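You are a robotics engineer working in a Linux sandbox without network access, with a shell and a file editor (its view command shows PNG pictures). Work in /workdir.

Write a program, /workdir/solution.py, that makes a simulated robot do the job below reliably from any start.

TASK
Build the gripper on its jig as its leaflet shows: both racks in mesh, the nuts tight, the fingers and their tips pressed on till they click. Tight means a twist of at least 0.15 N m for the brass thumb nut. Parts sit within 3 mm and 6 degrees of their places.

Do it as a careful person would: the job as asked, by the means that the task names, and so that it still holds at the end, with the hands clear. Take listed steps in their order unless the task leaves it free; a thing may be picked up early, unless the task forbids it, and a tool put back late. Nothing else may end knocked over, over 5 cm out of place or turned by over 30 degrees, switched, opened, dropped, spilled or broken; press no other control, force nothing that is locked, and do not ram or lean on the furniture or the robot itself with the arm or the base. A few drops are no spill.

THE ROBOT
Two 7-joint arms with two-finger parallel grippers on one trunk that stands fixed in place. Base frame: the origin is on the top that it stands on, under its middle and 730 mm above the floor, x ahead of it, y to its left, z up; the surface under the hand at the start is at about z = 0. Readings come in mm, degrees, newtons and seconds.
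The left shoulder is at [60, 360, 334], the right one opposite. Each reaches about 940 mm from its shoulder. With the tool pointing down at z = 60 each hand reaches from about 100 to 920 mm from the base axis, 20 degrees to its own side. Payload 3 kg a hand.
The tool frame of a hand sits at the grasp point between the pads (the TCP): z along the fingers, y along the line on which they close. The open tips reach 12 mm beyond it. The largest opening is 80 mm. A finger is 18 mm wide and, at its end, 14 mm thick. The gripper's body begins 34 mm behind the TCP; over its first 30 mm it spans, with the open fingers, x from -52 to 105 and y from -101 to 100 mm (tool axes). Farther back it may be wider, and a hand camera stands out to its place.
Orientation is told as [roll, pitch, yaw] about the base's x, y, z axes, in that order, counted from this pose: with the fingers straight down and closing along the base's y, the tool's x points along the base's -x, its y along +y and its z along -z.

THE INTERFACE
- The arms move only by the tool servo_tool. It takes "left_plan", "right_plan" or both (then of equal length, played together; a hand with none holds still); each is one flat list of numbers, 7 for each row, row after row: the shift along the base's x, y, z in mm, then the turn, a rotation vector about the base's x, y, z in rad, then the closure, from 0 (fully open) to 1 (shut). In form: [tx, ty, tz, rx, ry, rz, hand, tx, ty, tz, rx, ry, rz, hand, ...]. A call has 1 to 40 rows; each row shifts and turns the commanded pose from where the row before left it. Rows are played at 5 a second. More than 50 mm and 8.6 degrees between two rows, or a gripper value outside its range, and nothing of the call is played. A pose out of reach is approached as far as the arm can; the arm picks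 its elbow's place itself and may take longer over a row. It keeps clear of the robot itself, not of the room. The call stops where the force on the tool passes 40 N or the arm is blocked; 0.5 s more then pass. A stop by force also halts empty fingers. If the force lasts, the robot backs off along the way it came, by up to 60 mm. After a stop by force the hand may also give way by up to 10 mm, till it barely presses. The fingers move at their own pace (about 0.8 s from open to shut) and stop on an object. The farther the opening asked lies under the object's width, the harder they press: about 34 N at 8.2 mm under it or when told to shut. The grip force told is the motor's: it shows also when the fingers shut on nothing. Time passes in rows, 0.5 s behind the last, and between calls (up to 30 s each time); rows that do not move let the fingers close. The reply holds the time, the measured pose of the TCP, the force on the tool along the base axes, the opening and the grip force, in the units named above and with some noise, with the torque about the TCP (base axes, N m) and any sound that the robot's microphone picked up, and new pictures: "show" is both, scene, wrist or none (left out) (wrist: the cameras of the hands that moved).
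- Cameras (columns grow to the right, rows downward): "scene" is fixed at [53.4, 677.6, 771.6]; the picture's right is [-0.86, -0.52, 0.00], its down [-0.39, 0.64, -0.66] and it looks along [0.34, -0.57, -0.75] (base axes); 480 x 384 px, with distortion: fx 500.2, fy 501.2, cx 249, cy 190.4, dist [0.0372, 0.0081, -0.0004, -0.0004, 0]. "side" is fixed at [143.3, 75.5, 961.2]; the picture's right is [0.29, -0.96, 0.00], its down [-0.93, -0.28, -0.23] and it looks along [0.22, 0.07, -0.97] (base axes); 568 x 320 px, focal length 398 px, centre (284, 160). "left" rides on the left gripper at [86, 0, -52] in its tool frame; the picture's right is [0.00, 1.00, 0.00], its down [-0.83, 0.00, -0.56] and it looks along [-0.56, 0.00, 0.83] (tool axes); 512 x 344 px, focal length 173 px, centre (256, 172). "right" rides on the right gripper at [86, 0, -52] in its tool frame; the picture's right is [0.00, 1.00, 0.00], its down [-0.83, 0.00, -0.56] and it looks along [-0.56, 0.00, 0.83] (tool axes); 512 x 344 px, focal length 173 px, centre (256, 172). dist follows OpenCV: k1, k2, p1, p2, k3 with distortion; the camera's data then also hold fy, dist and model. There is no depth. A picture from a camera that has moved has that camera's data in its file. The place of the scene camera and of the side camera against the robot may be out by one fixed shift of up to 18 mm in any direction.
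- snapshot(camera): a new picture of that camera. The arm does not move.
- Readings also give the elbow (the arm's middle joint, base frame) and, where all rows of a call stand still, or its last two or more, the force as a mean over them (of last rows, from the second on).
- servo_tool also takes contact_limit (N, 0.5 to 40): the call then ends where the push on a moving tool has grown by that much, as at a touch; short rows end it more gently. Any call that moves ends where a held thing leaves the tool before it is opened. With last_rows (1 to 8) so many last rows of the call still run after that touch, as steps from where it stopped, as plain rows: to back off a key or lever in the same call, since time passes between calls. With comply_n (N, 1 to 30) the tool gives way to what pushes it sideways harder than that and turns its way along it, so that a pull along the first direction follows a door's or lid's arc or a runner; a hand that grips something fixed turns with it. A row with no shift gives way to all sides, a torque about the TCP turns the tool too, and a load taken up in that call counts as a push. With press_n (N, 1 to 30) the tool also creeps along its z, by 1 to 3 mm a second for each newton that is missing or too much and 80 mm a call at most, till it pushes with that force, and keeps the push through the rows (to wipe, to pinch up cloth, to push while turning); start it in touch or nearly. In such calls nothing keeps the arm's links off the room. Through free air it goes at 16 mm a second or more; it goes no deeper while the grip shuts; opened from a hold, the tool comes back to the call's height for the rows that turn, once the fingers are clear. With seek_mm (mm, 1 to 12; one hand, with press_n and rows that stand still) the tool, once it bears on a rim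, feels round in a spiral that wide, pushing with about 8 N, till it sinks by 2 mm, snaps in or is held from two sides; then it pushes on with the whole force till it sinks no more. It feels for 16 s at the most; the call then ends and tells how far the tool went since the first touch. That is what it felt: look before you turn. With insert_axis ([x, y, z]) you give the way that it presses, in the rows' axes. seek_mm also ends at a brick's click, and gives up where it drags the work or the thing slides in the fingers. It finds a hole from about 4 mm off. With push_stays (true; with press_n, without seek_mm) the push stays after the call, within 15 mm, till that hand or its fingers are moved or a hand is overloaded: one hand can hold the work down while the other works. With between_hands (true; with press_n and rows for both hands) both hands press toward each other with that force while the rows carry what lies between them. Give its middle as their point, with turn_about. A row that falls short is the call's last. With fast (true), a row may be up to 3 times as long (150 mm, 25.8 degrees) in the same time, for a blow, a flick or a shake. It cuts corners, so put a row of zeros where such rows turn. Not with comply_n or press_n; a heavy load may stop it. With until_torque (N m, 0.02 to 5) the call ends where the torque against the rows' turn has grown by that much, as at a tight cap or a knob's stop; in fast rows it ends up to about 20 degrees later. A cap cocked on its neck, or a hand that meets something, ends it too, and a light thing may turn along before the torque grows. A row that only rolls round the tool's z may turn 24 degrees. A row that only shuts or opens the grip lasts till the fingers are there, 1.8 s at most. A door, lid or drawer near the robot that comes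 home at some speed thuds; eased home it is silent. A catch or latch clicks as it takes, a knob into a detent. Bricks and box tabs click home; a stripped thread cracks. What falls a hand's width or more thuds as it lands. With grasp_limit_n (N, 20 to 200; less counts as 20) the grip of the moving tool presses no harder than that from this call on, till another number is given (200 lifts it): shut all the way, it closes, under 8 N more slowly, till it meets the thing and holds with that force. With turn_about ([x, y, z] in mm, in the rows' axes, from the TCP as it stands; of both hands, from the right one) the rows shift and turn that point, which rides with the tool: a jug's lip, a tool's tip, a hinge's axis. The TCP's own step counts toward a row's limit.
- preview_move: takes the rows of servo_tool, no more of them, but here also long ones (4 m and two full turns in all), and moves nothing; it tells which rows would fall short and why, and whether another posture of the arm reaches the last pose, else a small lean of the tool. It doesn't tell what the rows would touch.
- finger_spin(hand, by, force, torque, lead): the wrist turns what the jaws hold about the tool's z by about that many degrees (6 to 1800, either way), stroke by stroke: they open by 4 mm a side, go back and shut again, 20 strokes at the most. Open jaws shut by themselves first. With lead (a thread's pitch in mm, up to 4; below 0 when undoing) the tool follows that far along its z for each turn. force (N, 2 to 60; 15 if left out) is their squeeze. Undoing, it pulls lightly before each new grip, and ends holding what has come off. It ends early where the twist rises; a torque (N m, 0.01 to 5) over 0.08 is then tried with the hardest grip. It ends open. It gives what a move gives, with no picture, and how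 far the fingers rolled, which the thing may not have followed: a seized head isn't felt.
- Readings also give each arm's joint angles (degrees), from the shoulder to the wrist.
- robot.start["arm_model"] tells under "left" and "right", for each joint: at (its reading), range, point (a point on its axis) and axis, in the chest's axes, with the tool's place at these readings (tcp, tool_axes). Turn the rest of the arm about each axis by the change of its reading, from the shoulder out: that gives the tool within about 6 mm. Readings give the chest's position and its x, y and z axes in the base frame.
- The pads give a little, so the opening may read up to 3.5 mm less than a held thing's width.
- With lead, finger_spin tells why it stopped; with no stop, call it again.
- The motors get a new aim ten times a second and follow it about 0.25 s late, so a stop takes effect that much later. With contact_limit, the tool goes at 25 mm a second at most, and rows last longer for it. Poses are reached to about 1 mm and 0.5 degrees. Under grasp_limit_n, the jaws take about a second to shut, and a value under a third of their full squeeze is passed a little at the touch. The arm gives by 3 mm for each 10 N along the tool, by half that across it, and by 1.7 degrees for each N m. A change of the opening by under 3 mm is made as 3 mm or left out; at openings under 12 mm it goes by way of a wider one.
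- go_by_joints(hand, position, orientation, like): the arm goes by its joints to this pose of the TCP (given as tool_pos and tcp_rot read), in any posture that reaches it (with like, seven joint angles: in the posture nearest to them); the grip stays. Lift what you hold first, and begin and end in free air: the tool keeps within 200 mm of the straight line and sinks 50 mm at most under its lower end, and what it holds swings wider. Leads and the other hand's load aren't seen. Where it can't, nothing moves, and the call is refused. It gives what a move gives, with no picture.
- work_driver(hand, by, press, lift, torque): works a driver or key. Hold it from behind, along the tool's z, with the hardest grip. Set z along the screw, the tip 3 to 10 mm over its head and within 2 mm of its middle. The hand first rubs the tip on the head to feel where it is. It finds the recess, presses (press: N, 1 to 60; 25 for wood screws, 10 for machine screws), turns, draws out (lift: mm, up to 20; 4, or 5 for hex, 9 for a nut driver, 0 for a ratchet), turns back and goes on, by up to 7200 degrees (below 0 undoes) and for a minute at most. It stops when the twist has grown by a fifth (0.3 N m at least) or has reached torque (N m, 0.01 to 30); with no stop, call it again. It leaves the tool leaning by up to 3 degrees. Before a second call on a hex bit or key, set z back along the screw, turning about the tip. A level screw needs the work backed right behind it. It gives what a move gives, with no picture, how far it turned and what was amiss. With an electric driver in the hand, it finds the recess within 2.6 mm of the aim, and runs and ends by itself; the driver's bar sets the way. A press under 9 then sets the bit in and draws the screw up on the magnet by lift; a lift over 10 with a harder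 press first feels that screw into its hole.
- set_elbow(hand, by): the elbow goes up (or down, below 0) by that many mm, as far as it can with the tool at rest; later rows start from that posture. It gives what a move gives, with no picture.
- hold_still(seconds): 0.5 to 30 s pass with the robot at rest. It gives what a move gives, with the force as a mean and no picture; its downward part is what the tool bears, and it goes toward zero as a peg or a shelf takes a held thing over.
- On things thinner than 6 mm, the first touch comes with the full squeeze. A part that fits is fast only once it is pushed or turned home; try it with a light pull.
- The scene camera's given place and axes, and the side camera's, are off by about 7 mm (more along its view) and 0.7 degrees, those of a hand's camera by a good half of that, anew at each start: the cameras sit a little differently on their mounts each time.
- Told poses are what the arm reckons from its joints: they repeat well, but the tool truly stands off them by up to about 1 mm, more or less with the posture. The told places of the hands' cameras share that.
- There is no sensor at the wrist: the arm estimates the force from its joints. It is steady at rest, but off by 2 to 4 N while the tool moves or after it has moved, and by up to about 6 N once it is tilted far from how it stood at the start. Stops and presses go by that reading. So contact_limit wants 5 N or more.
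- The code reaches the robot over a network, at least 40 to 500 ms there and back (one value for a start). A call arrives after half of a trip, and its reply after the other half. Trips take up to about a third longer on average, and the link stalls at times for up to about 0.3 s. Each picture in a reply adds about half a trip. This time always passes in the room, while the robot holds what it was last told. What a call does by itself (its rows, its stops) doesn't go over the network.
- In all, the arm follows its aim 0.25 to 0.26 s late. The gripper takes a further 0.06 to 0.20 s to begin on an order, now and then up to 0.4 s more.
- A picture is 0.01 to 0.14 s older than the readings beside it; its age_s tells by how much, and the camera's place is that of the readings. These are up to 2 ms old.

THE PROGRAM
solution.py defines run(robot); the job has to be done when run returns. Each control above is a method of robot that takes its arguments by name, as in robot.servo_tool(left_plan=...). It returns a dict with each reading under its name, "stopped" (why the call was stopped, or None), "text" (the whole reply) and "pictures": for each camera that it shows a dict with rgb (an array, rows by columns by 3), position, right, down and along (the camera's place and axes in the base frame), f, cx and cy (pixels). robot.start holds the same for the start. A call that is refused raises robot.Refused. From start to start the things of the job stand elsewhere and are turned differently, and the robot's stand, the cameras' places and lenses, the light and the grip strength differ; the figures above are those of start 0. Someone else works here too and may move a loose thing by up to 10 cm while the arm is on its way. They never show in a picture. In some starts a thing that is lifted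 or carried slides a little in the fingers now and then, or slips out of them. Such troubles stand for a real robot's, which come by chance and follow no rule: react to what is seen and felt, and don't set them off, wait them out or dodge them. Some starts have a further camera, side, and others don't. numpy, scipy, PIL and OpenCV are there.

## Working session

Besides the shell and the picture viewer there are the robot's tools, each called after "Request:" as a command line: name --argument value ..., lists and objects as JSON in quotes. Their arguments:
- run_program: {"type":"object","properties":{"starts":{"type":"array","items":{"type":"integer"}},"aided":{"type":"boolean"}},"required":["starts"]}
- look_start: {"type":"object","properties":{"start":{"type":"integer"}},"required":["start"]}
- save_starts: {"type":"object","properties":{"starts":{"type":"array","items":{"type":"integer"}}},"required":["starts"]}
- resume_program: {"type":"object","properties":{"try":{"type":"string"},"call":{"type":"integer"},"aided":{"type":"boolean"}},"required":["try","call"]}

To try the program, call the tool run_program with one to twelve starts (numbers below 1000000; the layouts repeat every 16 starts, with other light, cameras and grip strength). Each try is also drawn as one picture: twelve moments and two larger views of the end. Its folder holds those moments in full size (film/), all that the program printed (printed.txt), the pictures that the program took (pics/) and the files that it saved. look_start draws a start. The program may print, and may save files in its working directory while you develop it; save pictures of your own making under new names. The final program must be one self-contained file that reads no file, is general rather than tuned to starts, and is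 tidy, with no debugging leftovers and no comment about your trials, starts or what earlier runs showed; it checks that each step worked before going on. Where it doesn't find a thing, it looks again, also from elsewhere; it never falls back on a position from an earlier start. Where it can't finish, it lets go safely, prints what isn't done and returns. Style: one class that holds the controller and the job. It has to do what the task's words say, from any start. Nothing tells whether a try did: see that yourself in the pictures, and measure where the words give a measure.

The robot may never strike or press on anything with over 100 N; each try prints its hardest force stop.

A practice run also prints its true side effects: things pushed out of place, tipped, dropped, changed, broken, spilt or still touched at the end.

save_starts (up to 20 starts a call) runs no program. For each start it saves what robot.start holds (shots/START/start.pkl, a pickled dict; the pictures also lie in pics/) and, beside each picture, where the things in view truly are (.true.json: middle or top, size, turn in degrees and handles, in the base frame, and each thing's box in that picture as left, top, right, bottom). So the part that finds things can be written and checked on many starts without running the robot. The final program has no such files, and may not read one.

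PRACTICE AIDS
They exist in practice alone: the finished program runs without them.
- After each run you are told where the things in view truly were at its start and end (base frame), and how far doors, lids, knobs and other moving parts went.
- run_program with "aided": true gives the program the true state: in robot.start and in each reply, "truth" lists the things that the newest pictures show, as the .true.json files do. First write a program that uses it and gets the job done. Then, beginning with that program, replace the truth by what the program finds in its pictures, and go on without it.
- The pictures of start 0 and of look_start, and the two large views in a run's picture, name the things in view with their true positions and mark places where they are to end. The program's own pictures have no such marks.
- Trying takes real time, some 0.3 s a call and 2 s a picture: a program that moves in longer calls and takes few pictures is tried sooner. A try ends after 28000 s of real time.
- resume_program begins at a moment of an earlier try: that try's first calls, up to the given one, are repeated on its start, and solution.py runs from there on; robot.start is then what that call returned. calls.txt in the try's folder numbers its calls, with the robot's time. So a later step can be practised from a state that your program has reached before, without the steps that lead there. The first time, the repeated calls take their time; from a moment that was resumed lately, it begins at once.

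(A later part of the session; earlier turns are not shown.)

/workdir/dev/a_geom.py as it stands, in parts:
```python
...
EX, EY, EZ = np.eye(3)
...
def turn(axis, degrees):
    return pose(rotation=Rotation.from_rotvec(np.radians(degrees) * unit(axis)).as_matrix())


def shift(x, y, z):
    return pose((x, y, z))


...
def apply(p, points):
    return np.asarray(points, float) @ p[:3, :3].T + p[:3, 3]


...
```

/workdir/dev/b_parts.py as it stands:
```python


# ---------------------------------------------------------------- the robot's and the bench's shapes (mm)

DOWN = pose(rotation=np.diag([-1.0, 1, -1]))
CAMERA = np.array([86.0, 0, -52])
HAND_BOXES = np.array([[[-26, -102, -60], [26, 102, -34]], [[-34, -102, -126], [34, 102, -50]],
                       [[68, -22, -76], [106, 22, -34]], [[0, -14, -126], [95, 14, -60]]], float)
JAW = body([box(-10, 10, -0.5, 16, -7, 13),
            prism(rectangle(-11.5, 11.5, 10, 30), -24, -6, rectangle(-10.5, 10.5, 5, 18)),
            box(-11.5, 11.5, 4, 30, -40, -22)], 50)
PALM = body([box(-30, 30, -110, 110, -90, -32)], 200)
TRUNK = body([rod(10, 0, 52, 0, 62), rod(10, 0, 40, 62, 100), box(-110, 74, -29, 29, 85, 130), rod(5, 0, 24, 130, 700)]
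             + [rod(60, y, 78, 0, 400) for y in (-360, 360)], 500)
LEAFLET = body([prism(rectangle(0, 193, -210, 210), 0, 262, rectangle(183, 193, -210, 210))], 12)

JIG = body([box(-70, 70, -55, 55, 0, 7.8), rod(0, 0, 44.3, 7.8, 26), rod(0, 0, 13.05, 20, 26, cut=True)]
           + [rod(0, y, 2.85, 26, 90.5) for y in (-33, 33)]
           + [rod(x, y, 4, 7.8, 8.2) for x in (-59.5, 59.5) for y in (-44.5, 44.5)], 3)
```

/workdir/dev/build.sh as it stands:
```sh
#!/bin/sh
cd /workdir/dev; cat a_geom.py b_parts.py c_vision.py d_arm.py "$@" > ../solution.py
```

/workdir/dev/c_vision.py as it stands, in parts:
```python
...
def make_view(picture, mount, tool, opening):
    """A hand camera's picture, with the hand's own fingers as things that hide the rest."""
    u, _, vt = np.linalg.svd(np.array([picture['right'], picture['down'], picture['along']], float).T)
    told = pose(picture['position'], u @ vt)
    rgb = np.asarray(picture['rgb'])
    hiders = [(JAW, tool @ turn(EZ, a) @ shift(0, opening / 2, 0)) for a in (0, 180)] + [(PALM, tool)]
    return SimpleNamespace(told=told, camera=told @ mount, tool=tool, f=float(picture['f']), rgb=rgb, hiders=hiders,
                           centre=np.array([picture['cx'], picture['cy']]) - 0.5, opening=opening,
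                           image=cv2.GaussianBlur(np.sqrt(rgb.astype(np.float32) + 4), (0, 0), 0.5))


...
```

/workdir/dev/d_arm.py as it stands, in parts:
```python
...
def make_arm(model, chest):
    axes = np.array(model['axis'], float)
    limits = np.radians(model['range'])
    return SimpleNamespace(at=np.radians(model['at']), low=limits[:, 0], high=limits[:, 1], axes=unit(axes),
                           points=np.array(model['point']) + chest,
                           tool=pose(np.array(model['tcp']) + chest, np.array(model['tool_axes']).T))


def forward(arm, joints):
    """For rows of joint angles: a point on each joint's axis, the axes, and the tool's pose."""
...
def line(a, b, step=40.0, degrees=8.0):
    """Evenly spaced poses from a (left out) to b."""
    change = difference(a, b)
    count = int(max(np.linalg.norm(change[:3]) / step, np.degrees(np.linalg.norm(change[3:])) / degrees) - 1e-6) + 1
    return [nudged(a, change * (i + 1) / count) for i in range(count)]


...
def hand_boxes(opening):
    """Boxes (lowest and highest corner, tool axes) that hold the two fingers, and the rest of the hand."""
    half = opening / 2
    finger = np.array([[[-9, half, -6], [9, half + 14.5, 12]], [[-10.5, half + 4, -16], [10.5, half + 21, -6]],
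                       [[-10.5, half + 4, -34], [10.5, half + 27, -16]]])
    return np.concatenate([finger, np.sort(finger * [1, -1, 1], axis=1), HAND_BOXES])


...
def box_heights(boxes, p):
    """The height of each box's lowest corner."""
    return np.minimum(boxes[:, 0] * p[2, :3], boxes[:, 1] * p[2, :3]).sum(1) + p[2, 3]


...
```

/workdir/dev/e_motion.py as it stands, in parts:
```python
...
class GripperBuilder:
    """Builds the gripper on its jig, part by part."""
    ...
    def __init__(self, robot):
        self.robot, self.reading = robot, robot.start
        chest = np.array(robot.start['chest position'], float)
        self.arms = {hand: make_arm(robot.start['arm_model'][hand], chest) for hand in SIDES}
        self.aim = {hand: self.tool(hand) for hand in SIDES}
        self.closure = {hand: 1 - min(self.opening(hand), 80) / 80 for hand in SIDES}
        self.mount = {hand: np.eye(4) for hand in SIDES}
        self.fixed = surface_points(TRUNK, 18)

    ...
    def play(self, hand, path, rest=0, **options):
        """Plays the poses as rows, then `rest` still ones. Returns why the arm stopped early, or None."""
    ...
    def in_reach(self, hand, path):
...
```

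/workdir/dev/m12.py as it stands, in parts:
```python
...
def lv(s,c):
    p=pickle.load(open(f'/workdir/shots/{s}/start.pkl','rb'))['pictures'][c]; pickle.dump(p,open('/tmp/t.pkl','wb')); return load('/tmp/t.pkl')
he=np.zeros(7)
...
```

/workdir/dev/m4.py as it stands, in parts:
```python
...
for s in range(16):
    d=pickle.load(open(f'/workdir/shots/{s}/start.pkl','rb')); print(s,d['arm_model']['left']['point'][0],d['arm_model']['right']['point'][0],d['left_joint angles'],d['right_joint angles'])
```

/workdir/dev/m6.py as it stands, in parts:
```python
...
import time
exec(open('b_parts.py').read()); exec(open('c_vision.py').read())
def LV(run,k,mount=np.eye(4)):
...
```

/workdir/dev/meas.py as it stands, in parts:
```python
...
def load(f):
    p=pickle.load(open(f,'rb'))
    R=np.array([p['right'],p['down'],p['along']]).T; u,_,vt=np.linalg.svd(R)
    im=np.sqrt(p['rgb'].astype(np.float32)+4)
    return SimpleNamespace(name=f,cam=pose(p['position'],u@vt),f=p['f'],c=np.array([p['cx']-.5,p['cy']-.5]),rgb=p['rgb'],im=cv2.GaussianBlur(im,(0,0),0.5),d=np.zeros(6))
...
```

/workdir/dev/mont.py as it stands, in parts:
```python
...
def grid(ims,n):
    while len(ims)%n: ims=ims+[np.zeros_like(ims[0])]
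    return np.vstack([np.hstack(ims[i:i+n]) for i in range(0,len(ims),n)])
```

View /workdir/v/a.png

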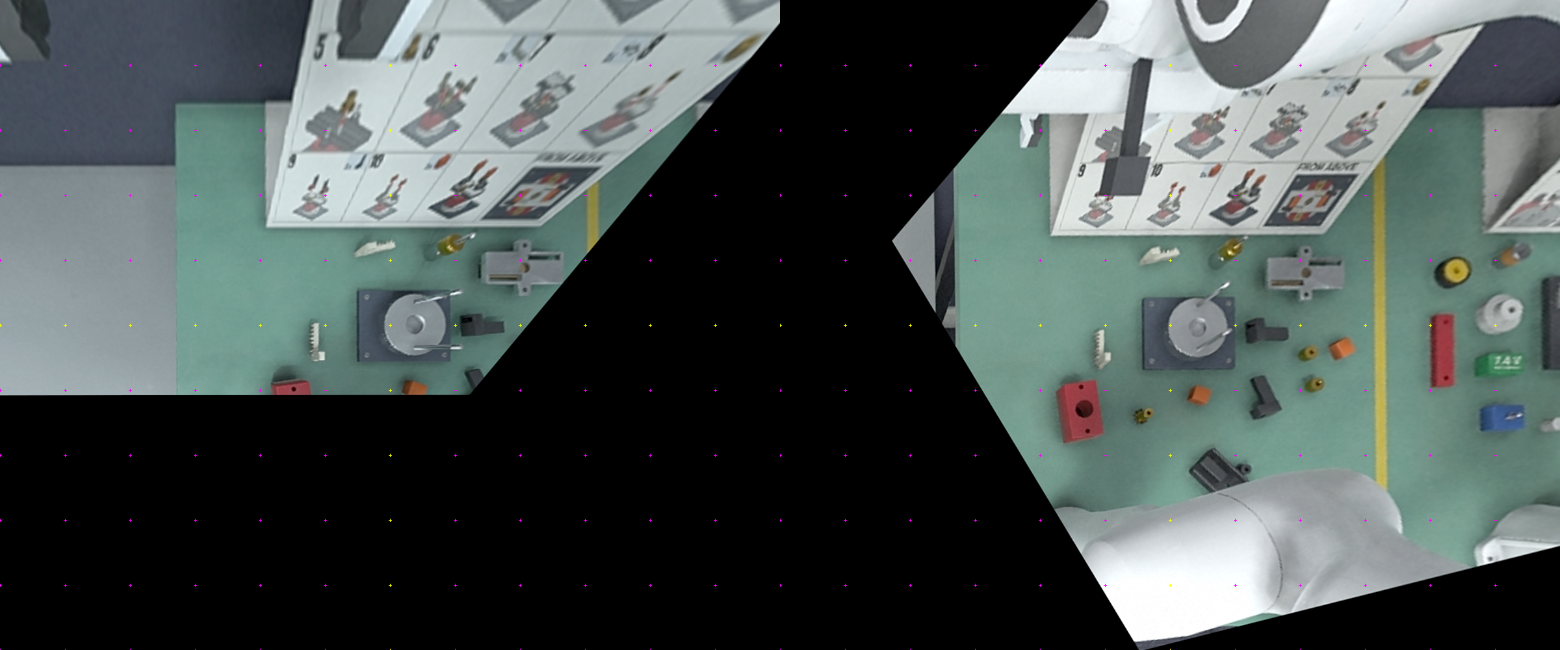

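```bash
cd /workdir/dev; cat > x_probe.py <<'E'
def run(robot):
    b=GripperBuilder(robot); h='left'; b.closure[h]=0.75
    cons=np.concatenate([hand_boxes(20),[[[-52,-102,-130],[106,102,-34]],[[-60,-60,-280],[60,60,-100]]]])
    def to(p): 
        s=b.play(h,line(b.aim[h],p),1)
        if s: print('STOP',s)
    to(shift(640,497,330)@DOWN)
    for flip,leans in ((0,(0,-12,-20,-28,-40,-55)),(-180,(-35,-45,-55,-65,-75,-85))):
        to(shift(640,497,200)@turn(EZ,flip/2)@DOWN if not flip else shift(640,497,200)@DOWN)
        if flip: to(shift(560,497,330)@DOWN); to(shift(560,497,330)@turn(EZ,90)@DOWN); to(shift(560,497,330)@turn(EZ,179.9)@DOWN); to(shift(640,497,330)@turn(EZ,179.9)@DOWN)
        for lean in leans:
            R=turn(EY,lean)@turn(EZ,flip)@DOWN
            z=-box_heights(cons,R).min()
            to(shift(640,497,200)@R); to(shift(640,497,z+6)@R)
            s=b.play(h,line(b.aim[h],shift(640,497,8)@R,3),contact_limit=6)
            r=b.reading
            print(flip,lean,'cons %.1f'%z,r['left_tool_pos'],r['left_tcp_rot'],r['left_ft_force'],r['left_moment'],r['left_joint angles'],s)
            to(shift(640,497,200)@R)
E
./build.sh e_motion.py x_probe.py
```

```text
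(no output)
```

Request:
run_program --starts '[0]'

```text
start 0: the program ran to its end; ended at 103 s after 55 calls; force stops 0; side effects: none; picture: runs/008_start0/film.png
truly, at the start (base frame, mm): gear motor middle [509.0, 129.0, 32.0], turned 24.0 degrees; motor housing middle [273.0, 350.0, 18.0], turned -82.0 degrees; rack guide middle [162.0, 117.0, 7.0], turned -133.0 degrees; brass pinion middle [270.0, 248.0, 12.0], turned -47.0 degrees; slotted cover middle [482.0, 5.0, 15.0], turned -90.0 degrees; toothed rack middle [516.0, 220.0, 16.0], turned -78.0 degrees; toothed rack middle [373.0, 314.0, 16.0], turned -1.0 degrees; brass thumb nut middle [362.0, -5.0, 8.0], turned 179.0 degrees; gripper finger middle [297.0, 68.0, 6.0], turned 14.0 degrees; rubber fingertip middle [370.0, -58.0, 8.0], turned -63.0 degrees; brass thumb nut middle [314.0, -14.0, 8.0], turned 165.0 degrees; gripper finger middle [399.0, 55.0, 6.0], turned -86.0 degrees; rubber fingertip middle [300.0, 161.0, 8.0], turned -19.0 degrees; gripper leaflet middle [646.0, 175.0, 133.0], turned -90.0 degrees; idler wheel middle [487.0, -230.0, 6.0], turned -90.0 degrees
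truly, at the end (base frame, mm): gear motor middle [509.0, 129.0, 32.0], turned 24.0 degrees; motor housing middle [273.0, 350.0, 18.0], turned -82.0 degrees; rack guide middle [162.0, 117.0, 7.0], turned -133.0 degrees; brass pinion middle [270.0, 248.0, 12.0], turned -47.0 degrees; slotted cover middle [482.0, 5.0, 15.0], turned -90.0 degrees; toothed rack middle [516.0, 220.0, 16.0], turned -78.0 degrees; toothed rack middle [373.0, 314.0, 16.0], turned -1.0 degrees; brass thumb nut middle [362.0, -5.0, 8.0], turned 179.0 degrees; gripper finger middle [297.0, 68.0, 6.0], turned 14.0 degrees; rubber fingertip middle [370.0, -58.0, 8.0], turned -63.0 degrees; brass thumb nut middle [314.0, -14.0, 8.0], turned 165.0 degrees; gripper finger middle [399.0, 55.0, 6.0], turned -86.0 degrees; rubber fingertip middle [300.0, 161.0, 8.0], turned -19.0 degrees; gripper leaflet middle [646.0, 175.0, 133.0], turned -90.0 degrees; idler wheel middle [487.0, -230.0, 6.0], turned -90.0 degrees
truly, parts that move: top grey drawer unit drawer slides from 0 (shut) to 455 (open) mm: 0 at the start, 0 to 0 on the way, 0 at the end
1] [0.15, 0.11, 0.15] [-13.7, 39.2, 0.4, 114.3, -0.5, 26.6, -12.9] stopped in row 4 (left hand): the force on the tool changed by as much as was asked; the commanded pose now lies on the row's line, as far along as the tool got
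0 -12 cons 13.6 [639.7, 497.2, 14.2] [-0.1, -12.2, 0.1] [0.5, -1.9, -0.5] [0.16, -0.2, 0.25] [-16.5, 38.1, 3.4, 122.2, 6.2, 8.0, -20.0] stopped in row 4 (left hand): the force on the tool changed by as much as was asked; the commanded pose now lies on the row's line, as far along as the tool got
0 -20 cons 14.4 [641.1, 497.3, 14.7] [0.0, -20.0, -0.4] [-0.2, 0.3, -0.1] [-0.08, -0.18, 0.19] [-21.7, 39.2, 9.6, 125.1, 13.8, -3.4, -29.5] stopped in row 5 (left hand): the force on the tool changed by as much as was asked; the commanded pose now lies on the row's line, as far along as the tool got
0 -28 cons 19.7 [639.4, 496.9, 15.2] [0.0, -27.7, 0.1] [0.8, -1.0, -0.9] [-0.02, -0.05, 0.25] [-32.9, 42.8, 22.5, 127.1, 23.4, -15.6, -43.5] stopped in row 6 (left hand): the force on the tool changed by as much as was asked; the commanded pose now lies on the row's line, as far along as the tool got
0 -40 cons 42.1 [640.1, 496.9, 23.9] [0.0, -40.0, 0.1] [-0.5, 0.1, -2.2] [-0.03, -0.17, 0.21] [-47.4, 50.9, 34.3, 130.1, 10.9, -32.3, -43.6] stopped in row 11 (left hand): the force on the tool changed by as much as was asked; the commanded pose now lies on the row's line, as far along as the tool got
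0 -55 cons 67.3 [640.9, 497.8, 181.4] [-0.6, -52.3, -0.2] [-0.3, 0.1, -2.5] [-0.11, -0.18, 0.35] [-62.5, 32.9, 47.0, 141.4, -2.5, -32.7, -28.7] None
-180 -35 cons 15.0 [587.2, 498.3, 180.8] [-0.8, 37.6, -179.9] [-1.2, 0.2, 0.1] [-0.08, -0.13, 0.09] [-107.1, -79.3, 92.0, 141.7, 122.0, 68.4, 101.7] None
-180 -45 cons 14.8 [587.2, 497.5, 180.7] [-0.7, 47.8, -180.0] [1.6, -1.0, -0.5] [0.1, 0.0, 0.35] [-105.6, -78.3, 94.7, 144.9, 136.1, 66.2, 94.4] None
-180 -55 cons 23.1 [587.3, 498.3, 181.4] [-0.6, 57.7, -179.9] [-0.7, -1.2, -1.5] [0.12, -0.22, 0.31] [-105.1, -77.5, 97.6, 147.4, 150.4, 66.2, 86.9] None
-180 -65 cons 32.8 [587.5, 498.4, 181.8] [-0.9, 67.7, 179.8] [0.8, -0.6, -3.0] [0.06, -0.26, 0.36] [-106.2, -72.9, 100.9, 148.9, 163.7, 67.1, 76.3] None
-180 -75 cons 41.4 [587.7, 499.0, 182.2] [-0.4, 77.7, -179.6] [-0.1, -1.7, -3.2] [0.15, -0.14, 0.36] [-124.3, -31.2, 110.2, 148.6, 163.8, 65.2, 34.0] None
-180 -85 cons 51.1 [587.6, 498.4, 182.4] [0.4, 87.8, -178.7] [-0.1, -1.7, -2.1] [0.18, -0.03, 0.52] [-154.7, -19.3, 136.7, 149.9, 164.0, 76.1, 17.0] None
```

```bash
cd /workdir; cut -c1-260 runs/008_start0/calls.txt | tail -42
```

```text
14 23.5 s servo_tool
15 24.6 s servo_tool
16 26.5 s servo_tool
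17 28.3 s servo_tool
18 30.2 s servo_tool
19 31.6 s servo_tool
20 33.2 s servo_tool
21 36.0 s servo_tool
22 37.9 s servo_tool
23 39.2 s servo_tool
24 40.0 s servo_tool
25 42.7 s servo_tool
26 44.6 s servo_tool
27 46.9 s servo_tool
28 48.6 s servo_tool
29 51.9 s servo_tool
30 55.1 s servo_tool
31 56.1 s servo_tool
32 58.0 s servo_tool
33 59.9 s servo_tool
34 61.5 s servo_tool
35 63.4 s servo_tool
36 64.7 s servo_tool
37 66.6 s servo_tool
38 68.3 s servo_tool
39 70.3 s servo_tool
40 71.5 s servo_tool
41 73.4 s servo_tool
42 75.7 s servo_tool
43 77.6 s servo_tool
44 78.9 s servo_tool
45 80.7 s servo_tool
46 83.6 s servo_tool
47 85.5 s servo_tool
48 86.8 s servo_tool
49 88.5 s servo_tool
50 91.9 s servo_tool
51 94.0 s servo_tool
52 95.3 s servo_tool
53 97.0 s servo_tool
54 101.0 s servo_tool
55 103.1 s servo_tool
```

View /workdir/runs/008_start0/film.png

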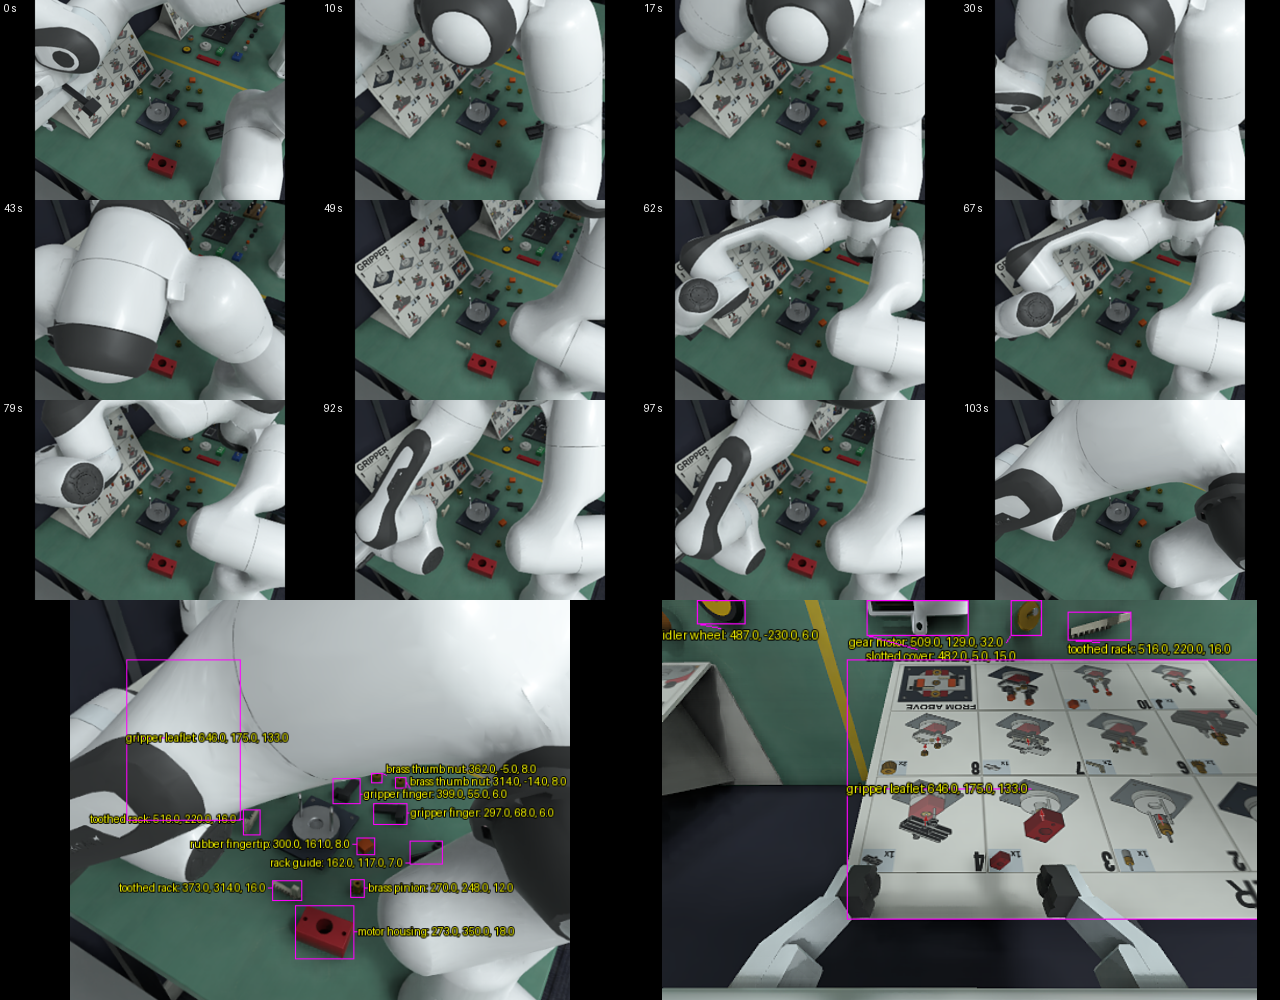

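```bash
cd /workdir/dev; cat > x_probe.py <<'E'
def run(robot):
    b=GripperBuilder(robot); h='left'; b.closure[h]=0.75
    cons=np.concatenate([hand_boxes(20),[[[-52,-102,-130],[106,102,-34]],[[-60,-60,-280],[60,60,-100]]]])
    def to(p): 
        path=line(b.aim[h],p)
        if not b.in_reach(h,path): print('no',b.why[:200]); return False
        s=b.play(h,path,1)
        if s: print('STOP',s)
        return True
    X=470
    to(shift(X,497,330)@DOWN)
    for flip,leans in ((0,(35,45,52,60,70,80,90)),(-180,(33,45,55,70))):
        to(shift(X,497,200)@DOWN)
        if flip: to(shift(X,497,330)@DOWN); to(shift(X,497,330)@turn(EZ,-90)@DOWN); to(shift(X,497,330)@turn(EZ,-179.9)@DOWN)
        for lean in leans:
            R=turn(EY,lean)@turn(EZ,flip)@DOWN
            z=-box_heights(cons,R).min()
            if not(to(shift(X,497,150)@R) and to(shift(X,497,z+6)@R)): continue
            s=b.play(h,line(b.aim[h],shift(X,497,8)@R,3),contact_limit=6)
            r=b.reading
            print(flip,lean,'cons %.1f'%z,r['left_tool_pos'],r['left_tcp_rot'],r['left_moment'],r['left_joint angles'],s and s[:70])
            to(shift(X,497,150)@R)
E
./build.sh e_motion.py x_probe.py
```

```text
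(no output)
```

Request:
run_program --starts '[0]'

```text
start 0: the program ran to its end; ended at 96 s after 89 calls; force stops 0; side effects: none; picture: runs/009_start0/film.png
truly, at the start (base frame, mm): gear motor middle [509.0, 129.0, 32.0], turned 24.0 degrees; motor housing middle [273.0, 350.0, 18.0], turned -82.0 degrees; rack guide middle [162.0, 117.0, 7.0], turned -133.0 degrees; brass pinion middle [270.0, 248.0, 12.0], turned -47.0 degrees; slotted cover middle [482.0, 5.0, 15.0], turned -90.0 degrees; toothed rack middle [516.0, 220.0, 16.0], turned -78.0 degrees; toothed rack middle [373.0, 314.0, 16.0], turned -1.0 degrees; brass thumb nut middle [362.0, -5.0, 8.0], turned 179.0 degrees; gripper finger middle [297.0, 68.0, 6.0], turned 14.0 degrees; rubber fingertip middle [370.0, -58.0, 8.0], turned -63.0 degrees; brass thumb nut middle [314.0, -14.0, 8.0], turned 165.0 degrees; gripper finger middle [399.0, 55.0, 6.0], turned -86.0 degrees; rubber fingertip middle [300.0, 161.0, 8.0], turned -19.0 degrees; gripper leaflet middle [646.0, 175.0, 133.0], turned -90.0 degrees; idler wheel middle [487.0, -230.0, 6.0], turned -90.0 degrees
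truly, at the end (base frame, mm): gear motor middle [509.0, 129.0, 32.0], turned 24.0 degrees; motor housing middle [273.0, 350.0, 18.0], turned -82.0 degrees; rack guide middle [162.0, 117.0, 7.0], turned -133.0 degrees; brass pinion middle [270.0, 248.0, 12.0], turned -47.0 degrees; slotted cover middle [482.0, 5.0, 15.0], turned -90.0 degrees; toothed rack middle [516.0, 220.0, 16.0], turned -78.0 degrees; toothed rack middle [373.0, 314.0, 16.0], turned -1.0 degrees; brass thumb nut middle [362.0, -5.0, 8.0], turned 179.0 degrees; gripper finger middle [297.0, 68.0, 6.0], turned 14.0 degrees; rubber fingertip middle [370.0, -58.0, 8.0], turned -63.0 degrees; brass thumb nut middle [314.0, -14.0, 8.0], turned 165.0 degrees; gripper finger middle [399.0, 55.0, 6.0], turned -86.0 degrees; rubber fingertip middle [300.0, 161.0, 8.0], turned -19.0 degrees; gripper leaflet middle [641.0, 139.0, 133.0], turned -93.0 degrees; idler wheel middle [487.0, -230.0, 6.0], turned -90.0 degrees
truly, parts that move: top grey drawer unit drawer slides from 0 (shut) to 455 (open) mm: 0 at the start, 0 to 0 on the way, 0 at the end
7] stopped in row 6 (left hand): the force on the tool changed by as much
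STOP stopped in row 4 (left hand): the arm was blocked (forearm on something outside); the commanded pose is now the measured one
0 60 cons 28.0 [471.5, 498.3, 27.8] [-0.2, 60.1, 0.1] [-0.06, 0.03, 0.19] [-10.9, 47.3, -2.5, 100.7, -9.7, 91.3, -8.2] stopped in row 5 (left hand): the arm was blocked; the commanded pose 
STOP stopped in row 4 (left hand): the arm was blocked; the commanded pose is now the measured one
0 70 cons 37.2 [470.4, 497.6, 33.7] [0.1, 70.0, 0.2] [0.02, 0.03, 0.04] [-9.7, 53.5, -3.2, 92.0, -10.1, 103.5, -8.7] stopped in row 15 (left hand): the force on the tool changed by as muc
STOP stopped in row 3 (left hand): the arm was blocked; the commanded pose is now the measured one
STOP stopped in row 2 (left hand): the arm was blocked; the commanded pose is now the measured one
0 80 cons 45.3 [469.8, 498.0, 146.6] [-0.6, 79.8, -0.4] [0.13, 0.19, 0.08] [-8.3, 46.8, -4.1, 89.8, -12.1, 121.9, -11.5] stopped in row 3 (left hand): the arm was blocked (hand on something o
STOP stopped in row 2 (left hand): the arm was blocked (hand on something outside); the commanded pose is now the measured one
STOP stopped in row 2 (left hand): the arm was blocked (hand on something outside); the commanded pose is now the measured one
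0 90 cons 60.0 [464.6, 497.1, 80.2] [0.5, 85.1, 0.9] [-0.01, 0.2, 0.18] [-8.3, 57.9, -4.3, 83.5, -11.6, 122.5, -10.8] stopped in row 27 (left hand): the arm was blocked (hand on something 
STOP stopped in row 2 (left hand): the arm was blocked; the commanded pose is now the measured one
-180 33 cons 29.2 [470.2, 496.3, 15.5] [0.0, -32.8, -179.9] [-0.07, -0.08, 0.16] [9.2, 35.2, -23.6, 124.5, 7.1, 55.2, -199.8] stopped in row 10 (left hand): the force on the tool changed by as muc
-180 45 cons 50.9 [469.6, 498.0, 32.8] [0.1, -44.8, 179.7] [-0.08, -0.1, -0.08] [8.9, 39.4, -23.5, 115.3, 3.8, 71.9, -198.5] stopped in row 10 (left hand): the force on the tool changed by as muc
-180 55 cons 67.3 [470.6, 497.1, 50.7] [0.3, -55.2, -179.9] [-0.09, 0.14, -0.02] [8.3, 43.8, -23.2, 106.8, 2.2, 86.2, -198.1] stopped in row 10 (left hand): the force on the tool changed by as muc
STOP stopped in row 3 (left hand): the arm was blocked; the commanded pose is now the measured one
-180 70 cons 88.0 [469.4, 497.0, 79.0] [-0.6, -69.9, -179.8] [0.02, -0.21, 0.09] [7.4, 50.2, -22.4, 95.7, -1.2, 104.8, -198.8] stopped in row 8 (left hand): the force on the tool changed by as much
```

```bash
cd /workdir; cut -c1-220 runs/009_start0/printed.txt | head -8
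```

```text
0 35 cons 15.0 [470.1, 497.4, 15.6] [0.0, 35.1, 0.0] [0.18, -0.2, -0.08] [-14.2, 33.4, -1.1, 122.6, -9.6, 58.4, -7.8] stopped in row 4 (left hand): the force on the tool changed by as much
0 45 cons 14.8 [470.4, 496.9, 15.4] [0.3, 44.8, 0.3] [-0.19, -0.11, 0.1] [-12.8, 38.8, -1.5, 114.3, -9.7, 71.0, -7.3] stopped in row 4 (left hand): the force on the tool changed by as much
0 52 cons 20.0 [469.4, 497.0, 15.0] [-0.1, 52.2, -0.1] [-0.08, -0.13, 0.22] [-11.9, 43.3, -2.0, 107.8, -9.7, 80.2, -7.7] stopped in row 6 (left hand): the force on the tool changed by as much
STOP stopped in row 4 (left hand): the arm was blocked (forearm on something outside); the commanded pose is now the measured one
0 60 cons 28.0 [471.5, 498.3, 27.8] [-0.2, 60.1, 0.1] [-0.06, 0.03, 0.19] [-10.9, 47.3, -2.5, 100.7, -9.7, 91.3, -8.2] stopped in row 5 (left hand): the arm was blocked; the commanded pose 
STOP stopped in row 4 (left hand): the arm was blocked; the commanded pose is now the measured one
0 70 cons 37.2 [470.4, 497.6, 33.7] [0.1, 70.0, 0.2] [0.02, 0.03, 0.04] [-9.7, 53.5, -3.2, 92.0, -10.1, 103.5, -8.7] stopped in row 15 (left hand): the force on the tool changed by as muc
STOP stopped in row 3 (left hand): the arm was blocked; the commanded pose is now the measured one
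```

View /workdir/runs/009_start0/film.png

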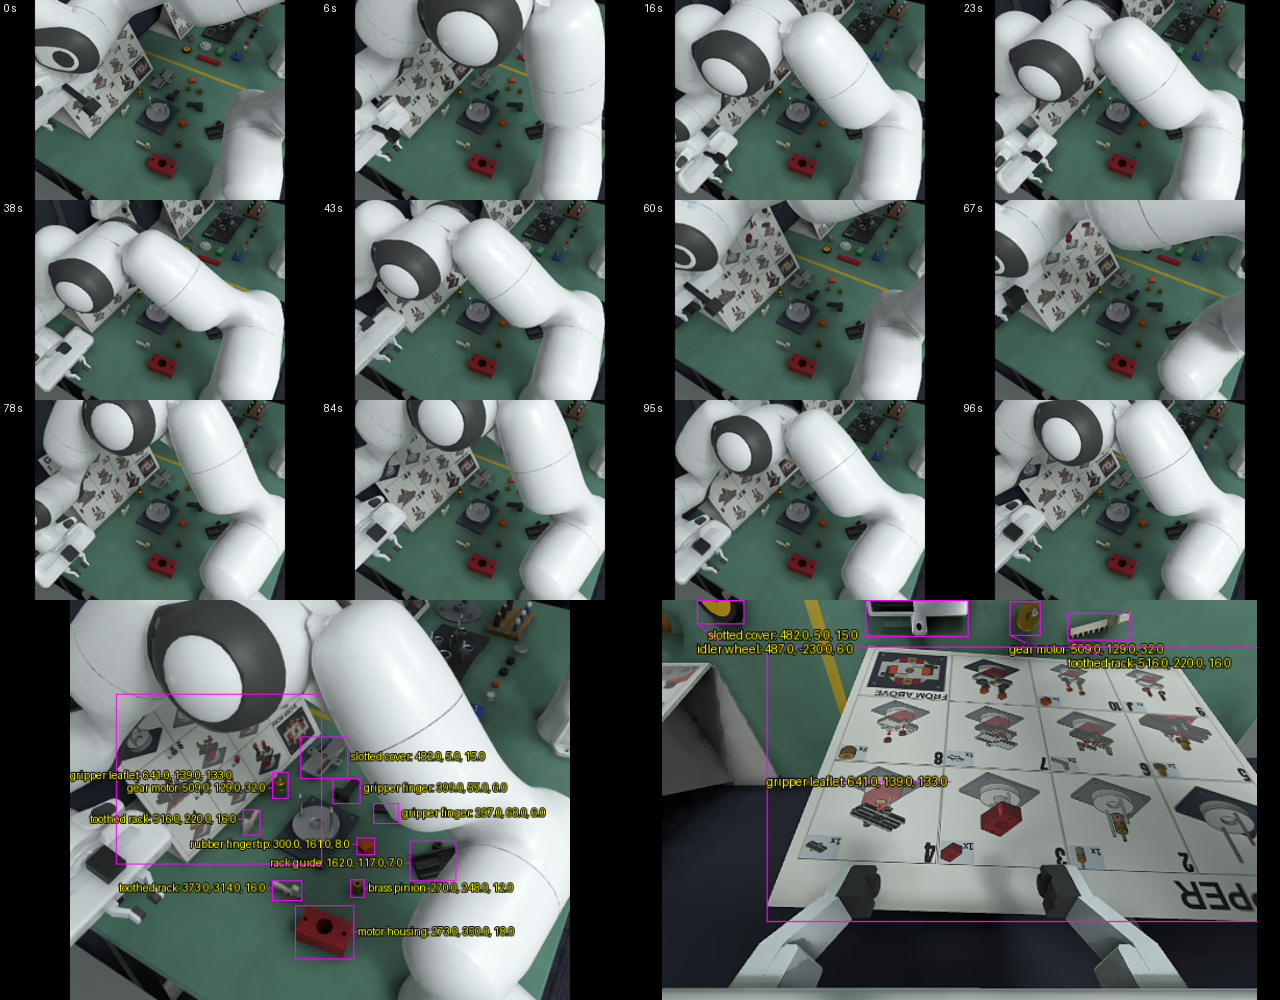

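```bash
cd /workdir/dev; cat > x_probe.py <<'E'
def run(robot):
    b=GripperBuilder(robot); h='left'; b.closure[h]=0.75
    cons=np.concatenate([hand_boxes(20),[[[-52,-102,-130],[106,102,-34]],[[-60,-60,-280],[60,60,-100]]]])
    def to(p): 
        path=line(b.aim[h],p)
        if not b.in_reach(h,path): print('no',b.why[:200]); return False
        s=b.play(h,path,1)
        if s: print('STOP',s)
        return True
    X,Y=440,380
    to(shift(X,Y,330)@DOWN)
    to(shift(X,Y,200)@turn(EZ,90)@DOWN)
    for lean in (52,58,65,72,80,88):
        R=turn(EZ,90)@turn(EY,lean)@DOWN
        z=-box_heights(cons,R).min()
        if not(to(shift(X,Y,120)@R) and to(shift(X,Y,z+6)@R)): continue
        s=b.play(h,line(b.aim[h],shift(X,Y,8)@R,3),contact_limit=6)
        r=b.reading
        print(lean,'cons %.1f'%z,r['left_tool_pos'],r['left_tcp_rot'],r['left_moment'],r['left_joint angles'],s and s[:90])
        if lean in (65,88): robot.snapshot(camera='scene'); robot.snapshot(camera='side')
        to(shift(X,Y,120)@R)
E
./build.sh e_motion.py x_probe.py
```

```text
(no output)
```

Request:
run_program --starts '[0]'

```text
start 0: the program ran to its end; ended at 45 s after 50 calls; force stops 0; side effects: none; picture: runs/010_start0/film.png
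truly, at the start (base frame, mm): gear motor middle [509.0, 129.0, 32.0], turned 24.0 degrees; motor housing middle [273.0, 350.0, 18.0], turned -82.0 degrees; rack guide middle [162.0, 117.0, 7.0], turned -133.0 degrees; brass pinion middle [270.0, 248.0, 12.0], turned -47.0 degrees; slotted cover middle [482.0, 5.0, 15.0], turned -90.0 degrees; toothed rack middle [516.0, 220.0, 16.0], turned -78.0 degrees; toothed rack middle [373.0, 314.0, 16.0], turned -1.0 degrees; brass thumb nut middle [362.0, -5.0, 8.0], turned 179.0 degrees; gripper finger middle [297.0, 68.0, 6.0], turned 14.0 degrees; rubber fingertip middle [370.0, -58.0, 8.0], turned -63.0 degrees; brass thumb nut middle [314.0, -14.0, 8.0], turned 165.0 degrees; gripper finger middle [399.0, 55.0, 6.0], turned -86.0 degrees; rubber fingertip middle [300.0, 161.0, 8.0], turned -19.0 degrees; gripper leaflet middle [646.0, 175.0, 133.0], turned -90.0 degrees; idler wheel middle [487.0, -230.0, 6.0], turned -90.0 degrees
truly, at the end (base frame, mm): gear motor middle [509.0, 129.0, 32.0], turned 24.0 degrees; motor housing middle [273.0, 350.0, 18.0], turned -82.0 degrees; rack guide middle [162.0, 117.0, 7.0], turned -133.0 degrees; brass pinion middle [270.0, 248.0, 12.0], turned -47.0 degrees; slotted cover middle [482.0, 5.0, 15.0], turned -90.0 degrees; toothed rack middle [516.0, 220.0, 16.0], turned -78.0 degrees; toothed rack middle [373.0, 314.0, 16.0], turned -1.0 degrees; brass thumb nut middle [362.0, -5.0, 8.0], turned 179.0 degrees; gripper finger middle [297.0, 68.0, 6.0], turned 14.0 degrees; rubber fingertip middle [370.0, -58.0, 8.0], turned -63.0 degrees; brass thumb nut middle [314.0, -14.0, 8.0], turned 165.0 degrees; gripper finger middle [399.0, 55.0, 6.0], turned -86.0 degrees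; rubber fingertip middle [300.0, 161.0, 8.0], turned -19.0 degrees; gripper leaflet middle [646.0, 175.0, 133.0], turned -90.0 degrees; idler wheel middle [487.0, -230.0, 6.0], turned -90.0 degrees
truly, parts that move: top grey drawer unit drawer slides from 0 (shut) to 455 (open) mm: 0 at the start, 0 to 0 on the way, 0 at the end
52 cons 20.0 [439.7, 380.6, 15.2] [-0.1, 52.1, 90.0] [0.2, -0.01, -0.1] [-28.0, 29.3, 7.6, 139.8, 59.5, 53.6, 14.5] stopped in row 6 (left hand): the force on the tool changed by as much as was asked; the c
58 cons 26.1 [440.4, 379.3, 20.2] [0.0, 57.7, 90.0] [0.07, -0.2, -0.01] [-28.9, 31.0, 6.2, 137.8, 59.2, 60.1, 13.5] stopped in row 6 (left hand): the force on the tool changed by as much as was asked; the c
65 cons 32.8 [440.1, 380.7, 28.6] [0.2, 65.3, 90.1] [0.09, -0.01, 0.03] [-30.5, 33.4, 4.9, 135.1, 58.2, 68.6, 12.5] stopped in row 6 (left hand): the force on the tool changed by as much as was asked; the c
72 cons 38.9 [439.8, 379.3, 35.7] [-0.7, 71.7, 89.5] [-0.02, -0.06, 0.08] [-31.9, 35.7, 4.2, 133.0, 58.2, 75.2, 11.3] stopped in row 5 (left hand): the force on the tool changed by as much as was asked; the c
80 cons 45.3 [440.2, 379.9, 43.9] [-0.3, 80.1, 89.4] [0.03, -0.05, 0.03] [-33.9, 39.6, 4.0, 129.3, 57.1, 83.9, 10.8] stopped in row 5 (left hand): the force on the tool changed by as much as was asked; the c
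88 cons 56.5 [440.2, 379.9, 50.8] [9.5, 87.8, 99.6] [-0.12, -0.08, 0.26] [-35.9, 43.3, 4.2, 126.3, 56.9, 91.1, 10.6] stopped in row 6 (left hand): the force on the tool changed by as much as was asked; the c
```

```bash
cd /workdir/dev; ls ../runs/010_start0/pics ../runs/010_start0/film; cat > m13.py <<'E'
from mods import *
import json
exec(open('b_parts.py').read()); exec(open('d_arm.py').read())
d=pickle.load(open('/workdir/shots/0/start.pkl','rb'))
arms={h:make_arm(d['arm_model'][h],np.array(d['chest position'])) for h in('left','right')}
def draw(f,qs,s=1.7):
    j=json.load(open(f.replace('.png','.json'))); im=cv2.resize(cv2.imread(f),None,fx=s,fy=s,interpolation=cv2.INTER_CUBIC); 
    j=d['pictures']['scene' if 'scene' in f else 'side']
    def pr(X):
        X=X-j['position']; z=X@j['along']; return (int(s*(X@j['right']/z*j['f']+j['cx'])),int(s*(X@j['down']/z*j['f']+j['cy']))),s*j['f']/z
    for h,q in qs.items():
        p,a,t=(x[0] for x in forward(arms[h],np.radians([q])))
        for c,r,col in ((p[5],55,(0,0,255)),(p[5]+80*a[5],50,(0,255,0)),(p[5]-80*a[5],50,(255,0,0)),(t[:3,3]-210*t[:3,2],50,(255,0,255)),(p[3],60,(0,255,255)),(apply(t,[60,0,-135]),35,(255,255,0)),(apply(t,[86,0,-64]),14,(255,255,0))):
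            u,k=pr(c); cv2.circle(im,u,int(r*k),col,1,cv2.LINE_AA)
    return im
fs=sorted(glob.glob('/workdir/runs/010_start0/pics/*s[ci]*.png')); print(fs)
q1=[-30.5, 33.4, 4.9, 135.1, 58.2, 68.6, 12.5]; 
ims=[draw(f,{'left':q,'right':d['right_joint angles']}) for f,q in zip(fs[:4],[d['left_joint angles']]*2+[q1]*2)]
ims=[cv2.copyMakeBorder(i,0,660-i.shape[0],0,970-i.shape[1],0) for i in ims]
cv2.imwrite('/workdir/v/a.png',grid(ims,2))
E
python m13.py
```

```text
../runs/010_start0/film:
00_0s.png
01_6s.png
02_12s.png
03_18s.png
04_24s.png
05_24s.png
06_24s.png
07_31s.png
08_37s.png
09_43s.png
10_43s.png
11_45s.png

../runs/010_start0/pics:
000_left.json
000_left.png
000_right.json
000_right.png
000_scene.json
000_scene.png
000_side.json
000_side.png
028_scene.json
028_scene.png
029_side.json
029_side.png
054_scene.json
054_scene.png
055_side.json
055_side.png
['/workdir/runs/010_start0/pics/000_scene.png', '/workdir/runs/010_start0/pics/000_side.png', '/workdir/runs/010_start0/pics/028_scene.png', '/workdir/runs/010_start0/pics/029_side.png', '/workdir/runs/010_start0/pics/054_scene.png', '/workdir/runs/010_start0/pics/055_side.png']
```

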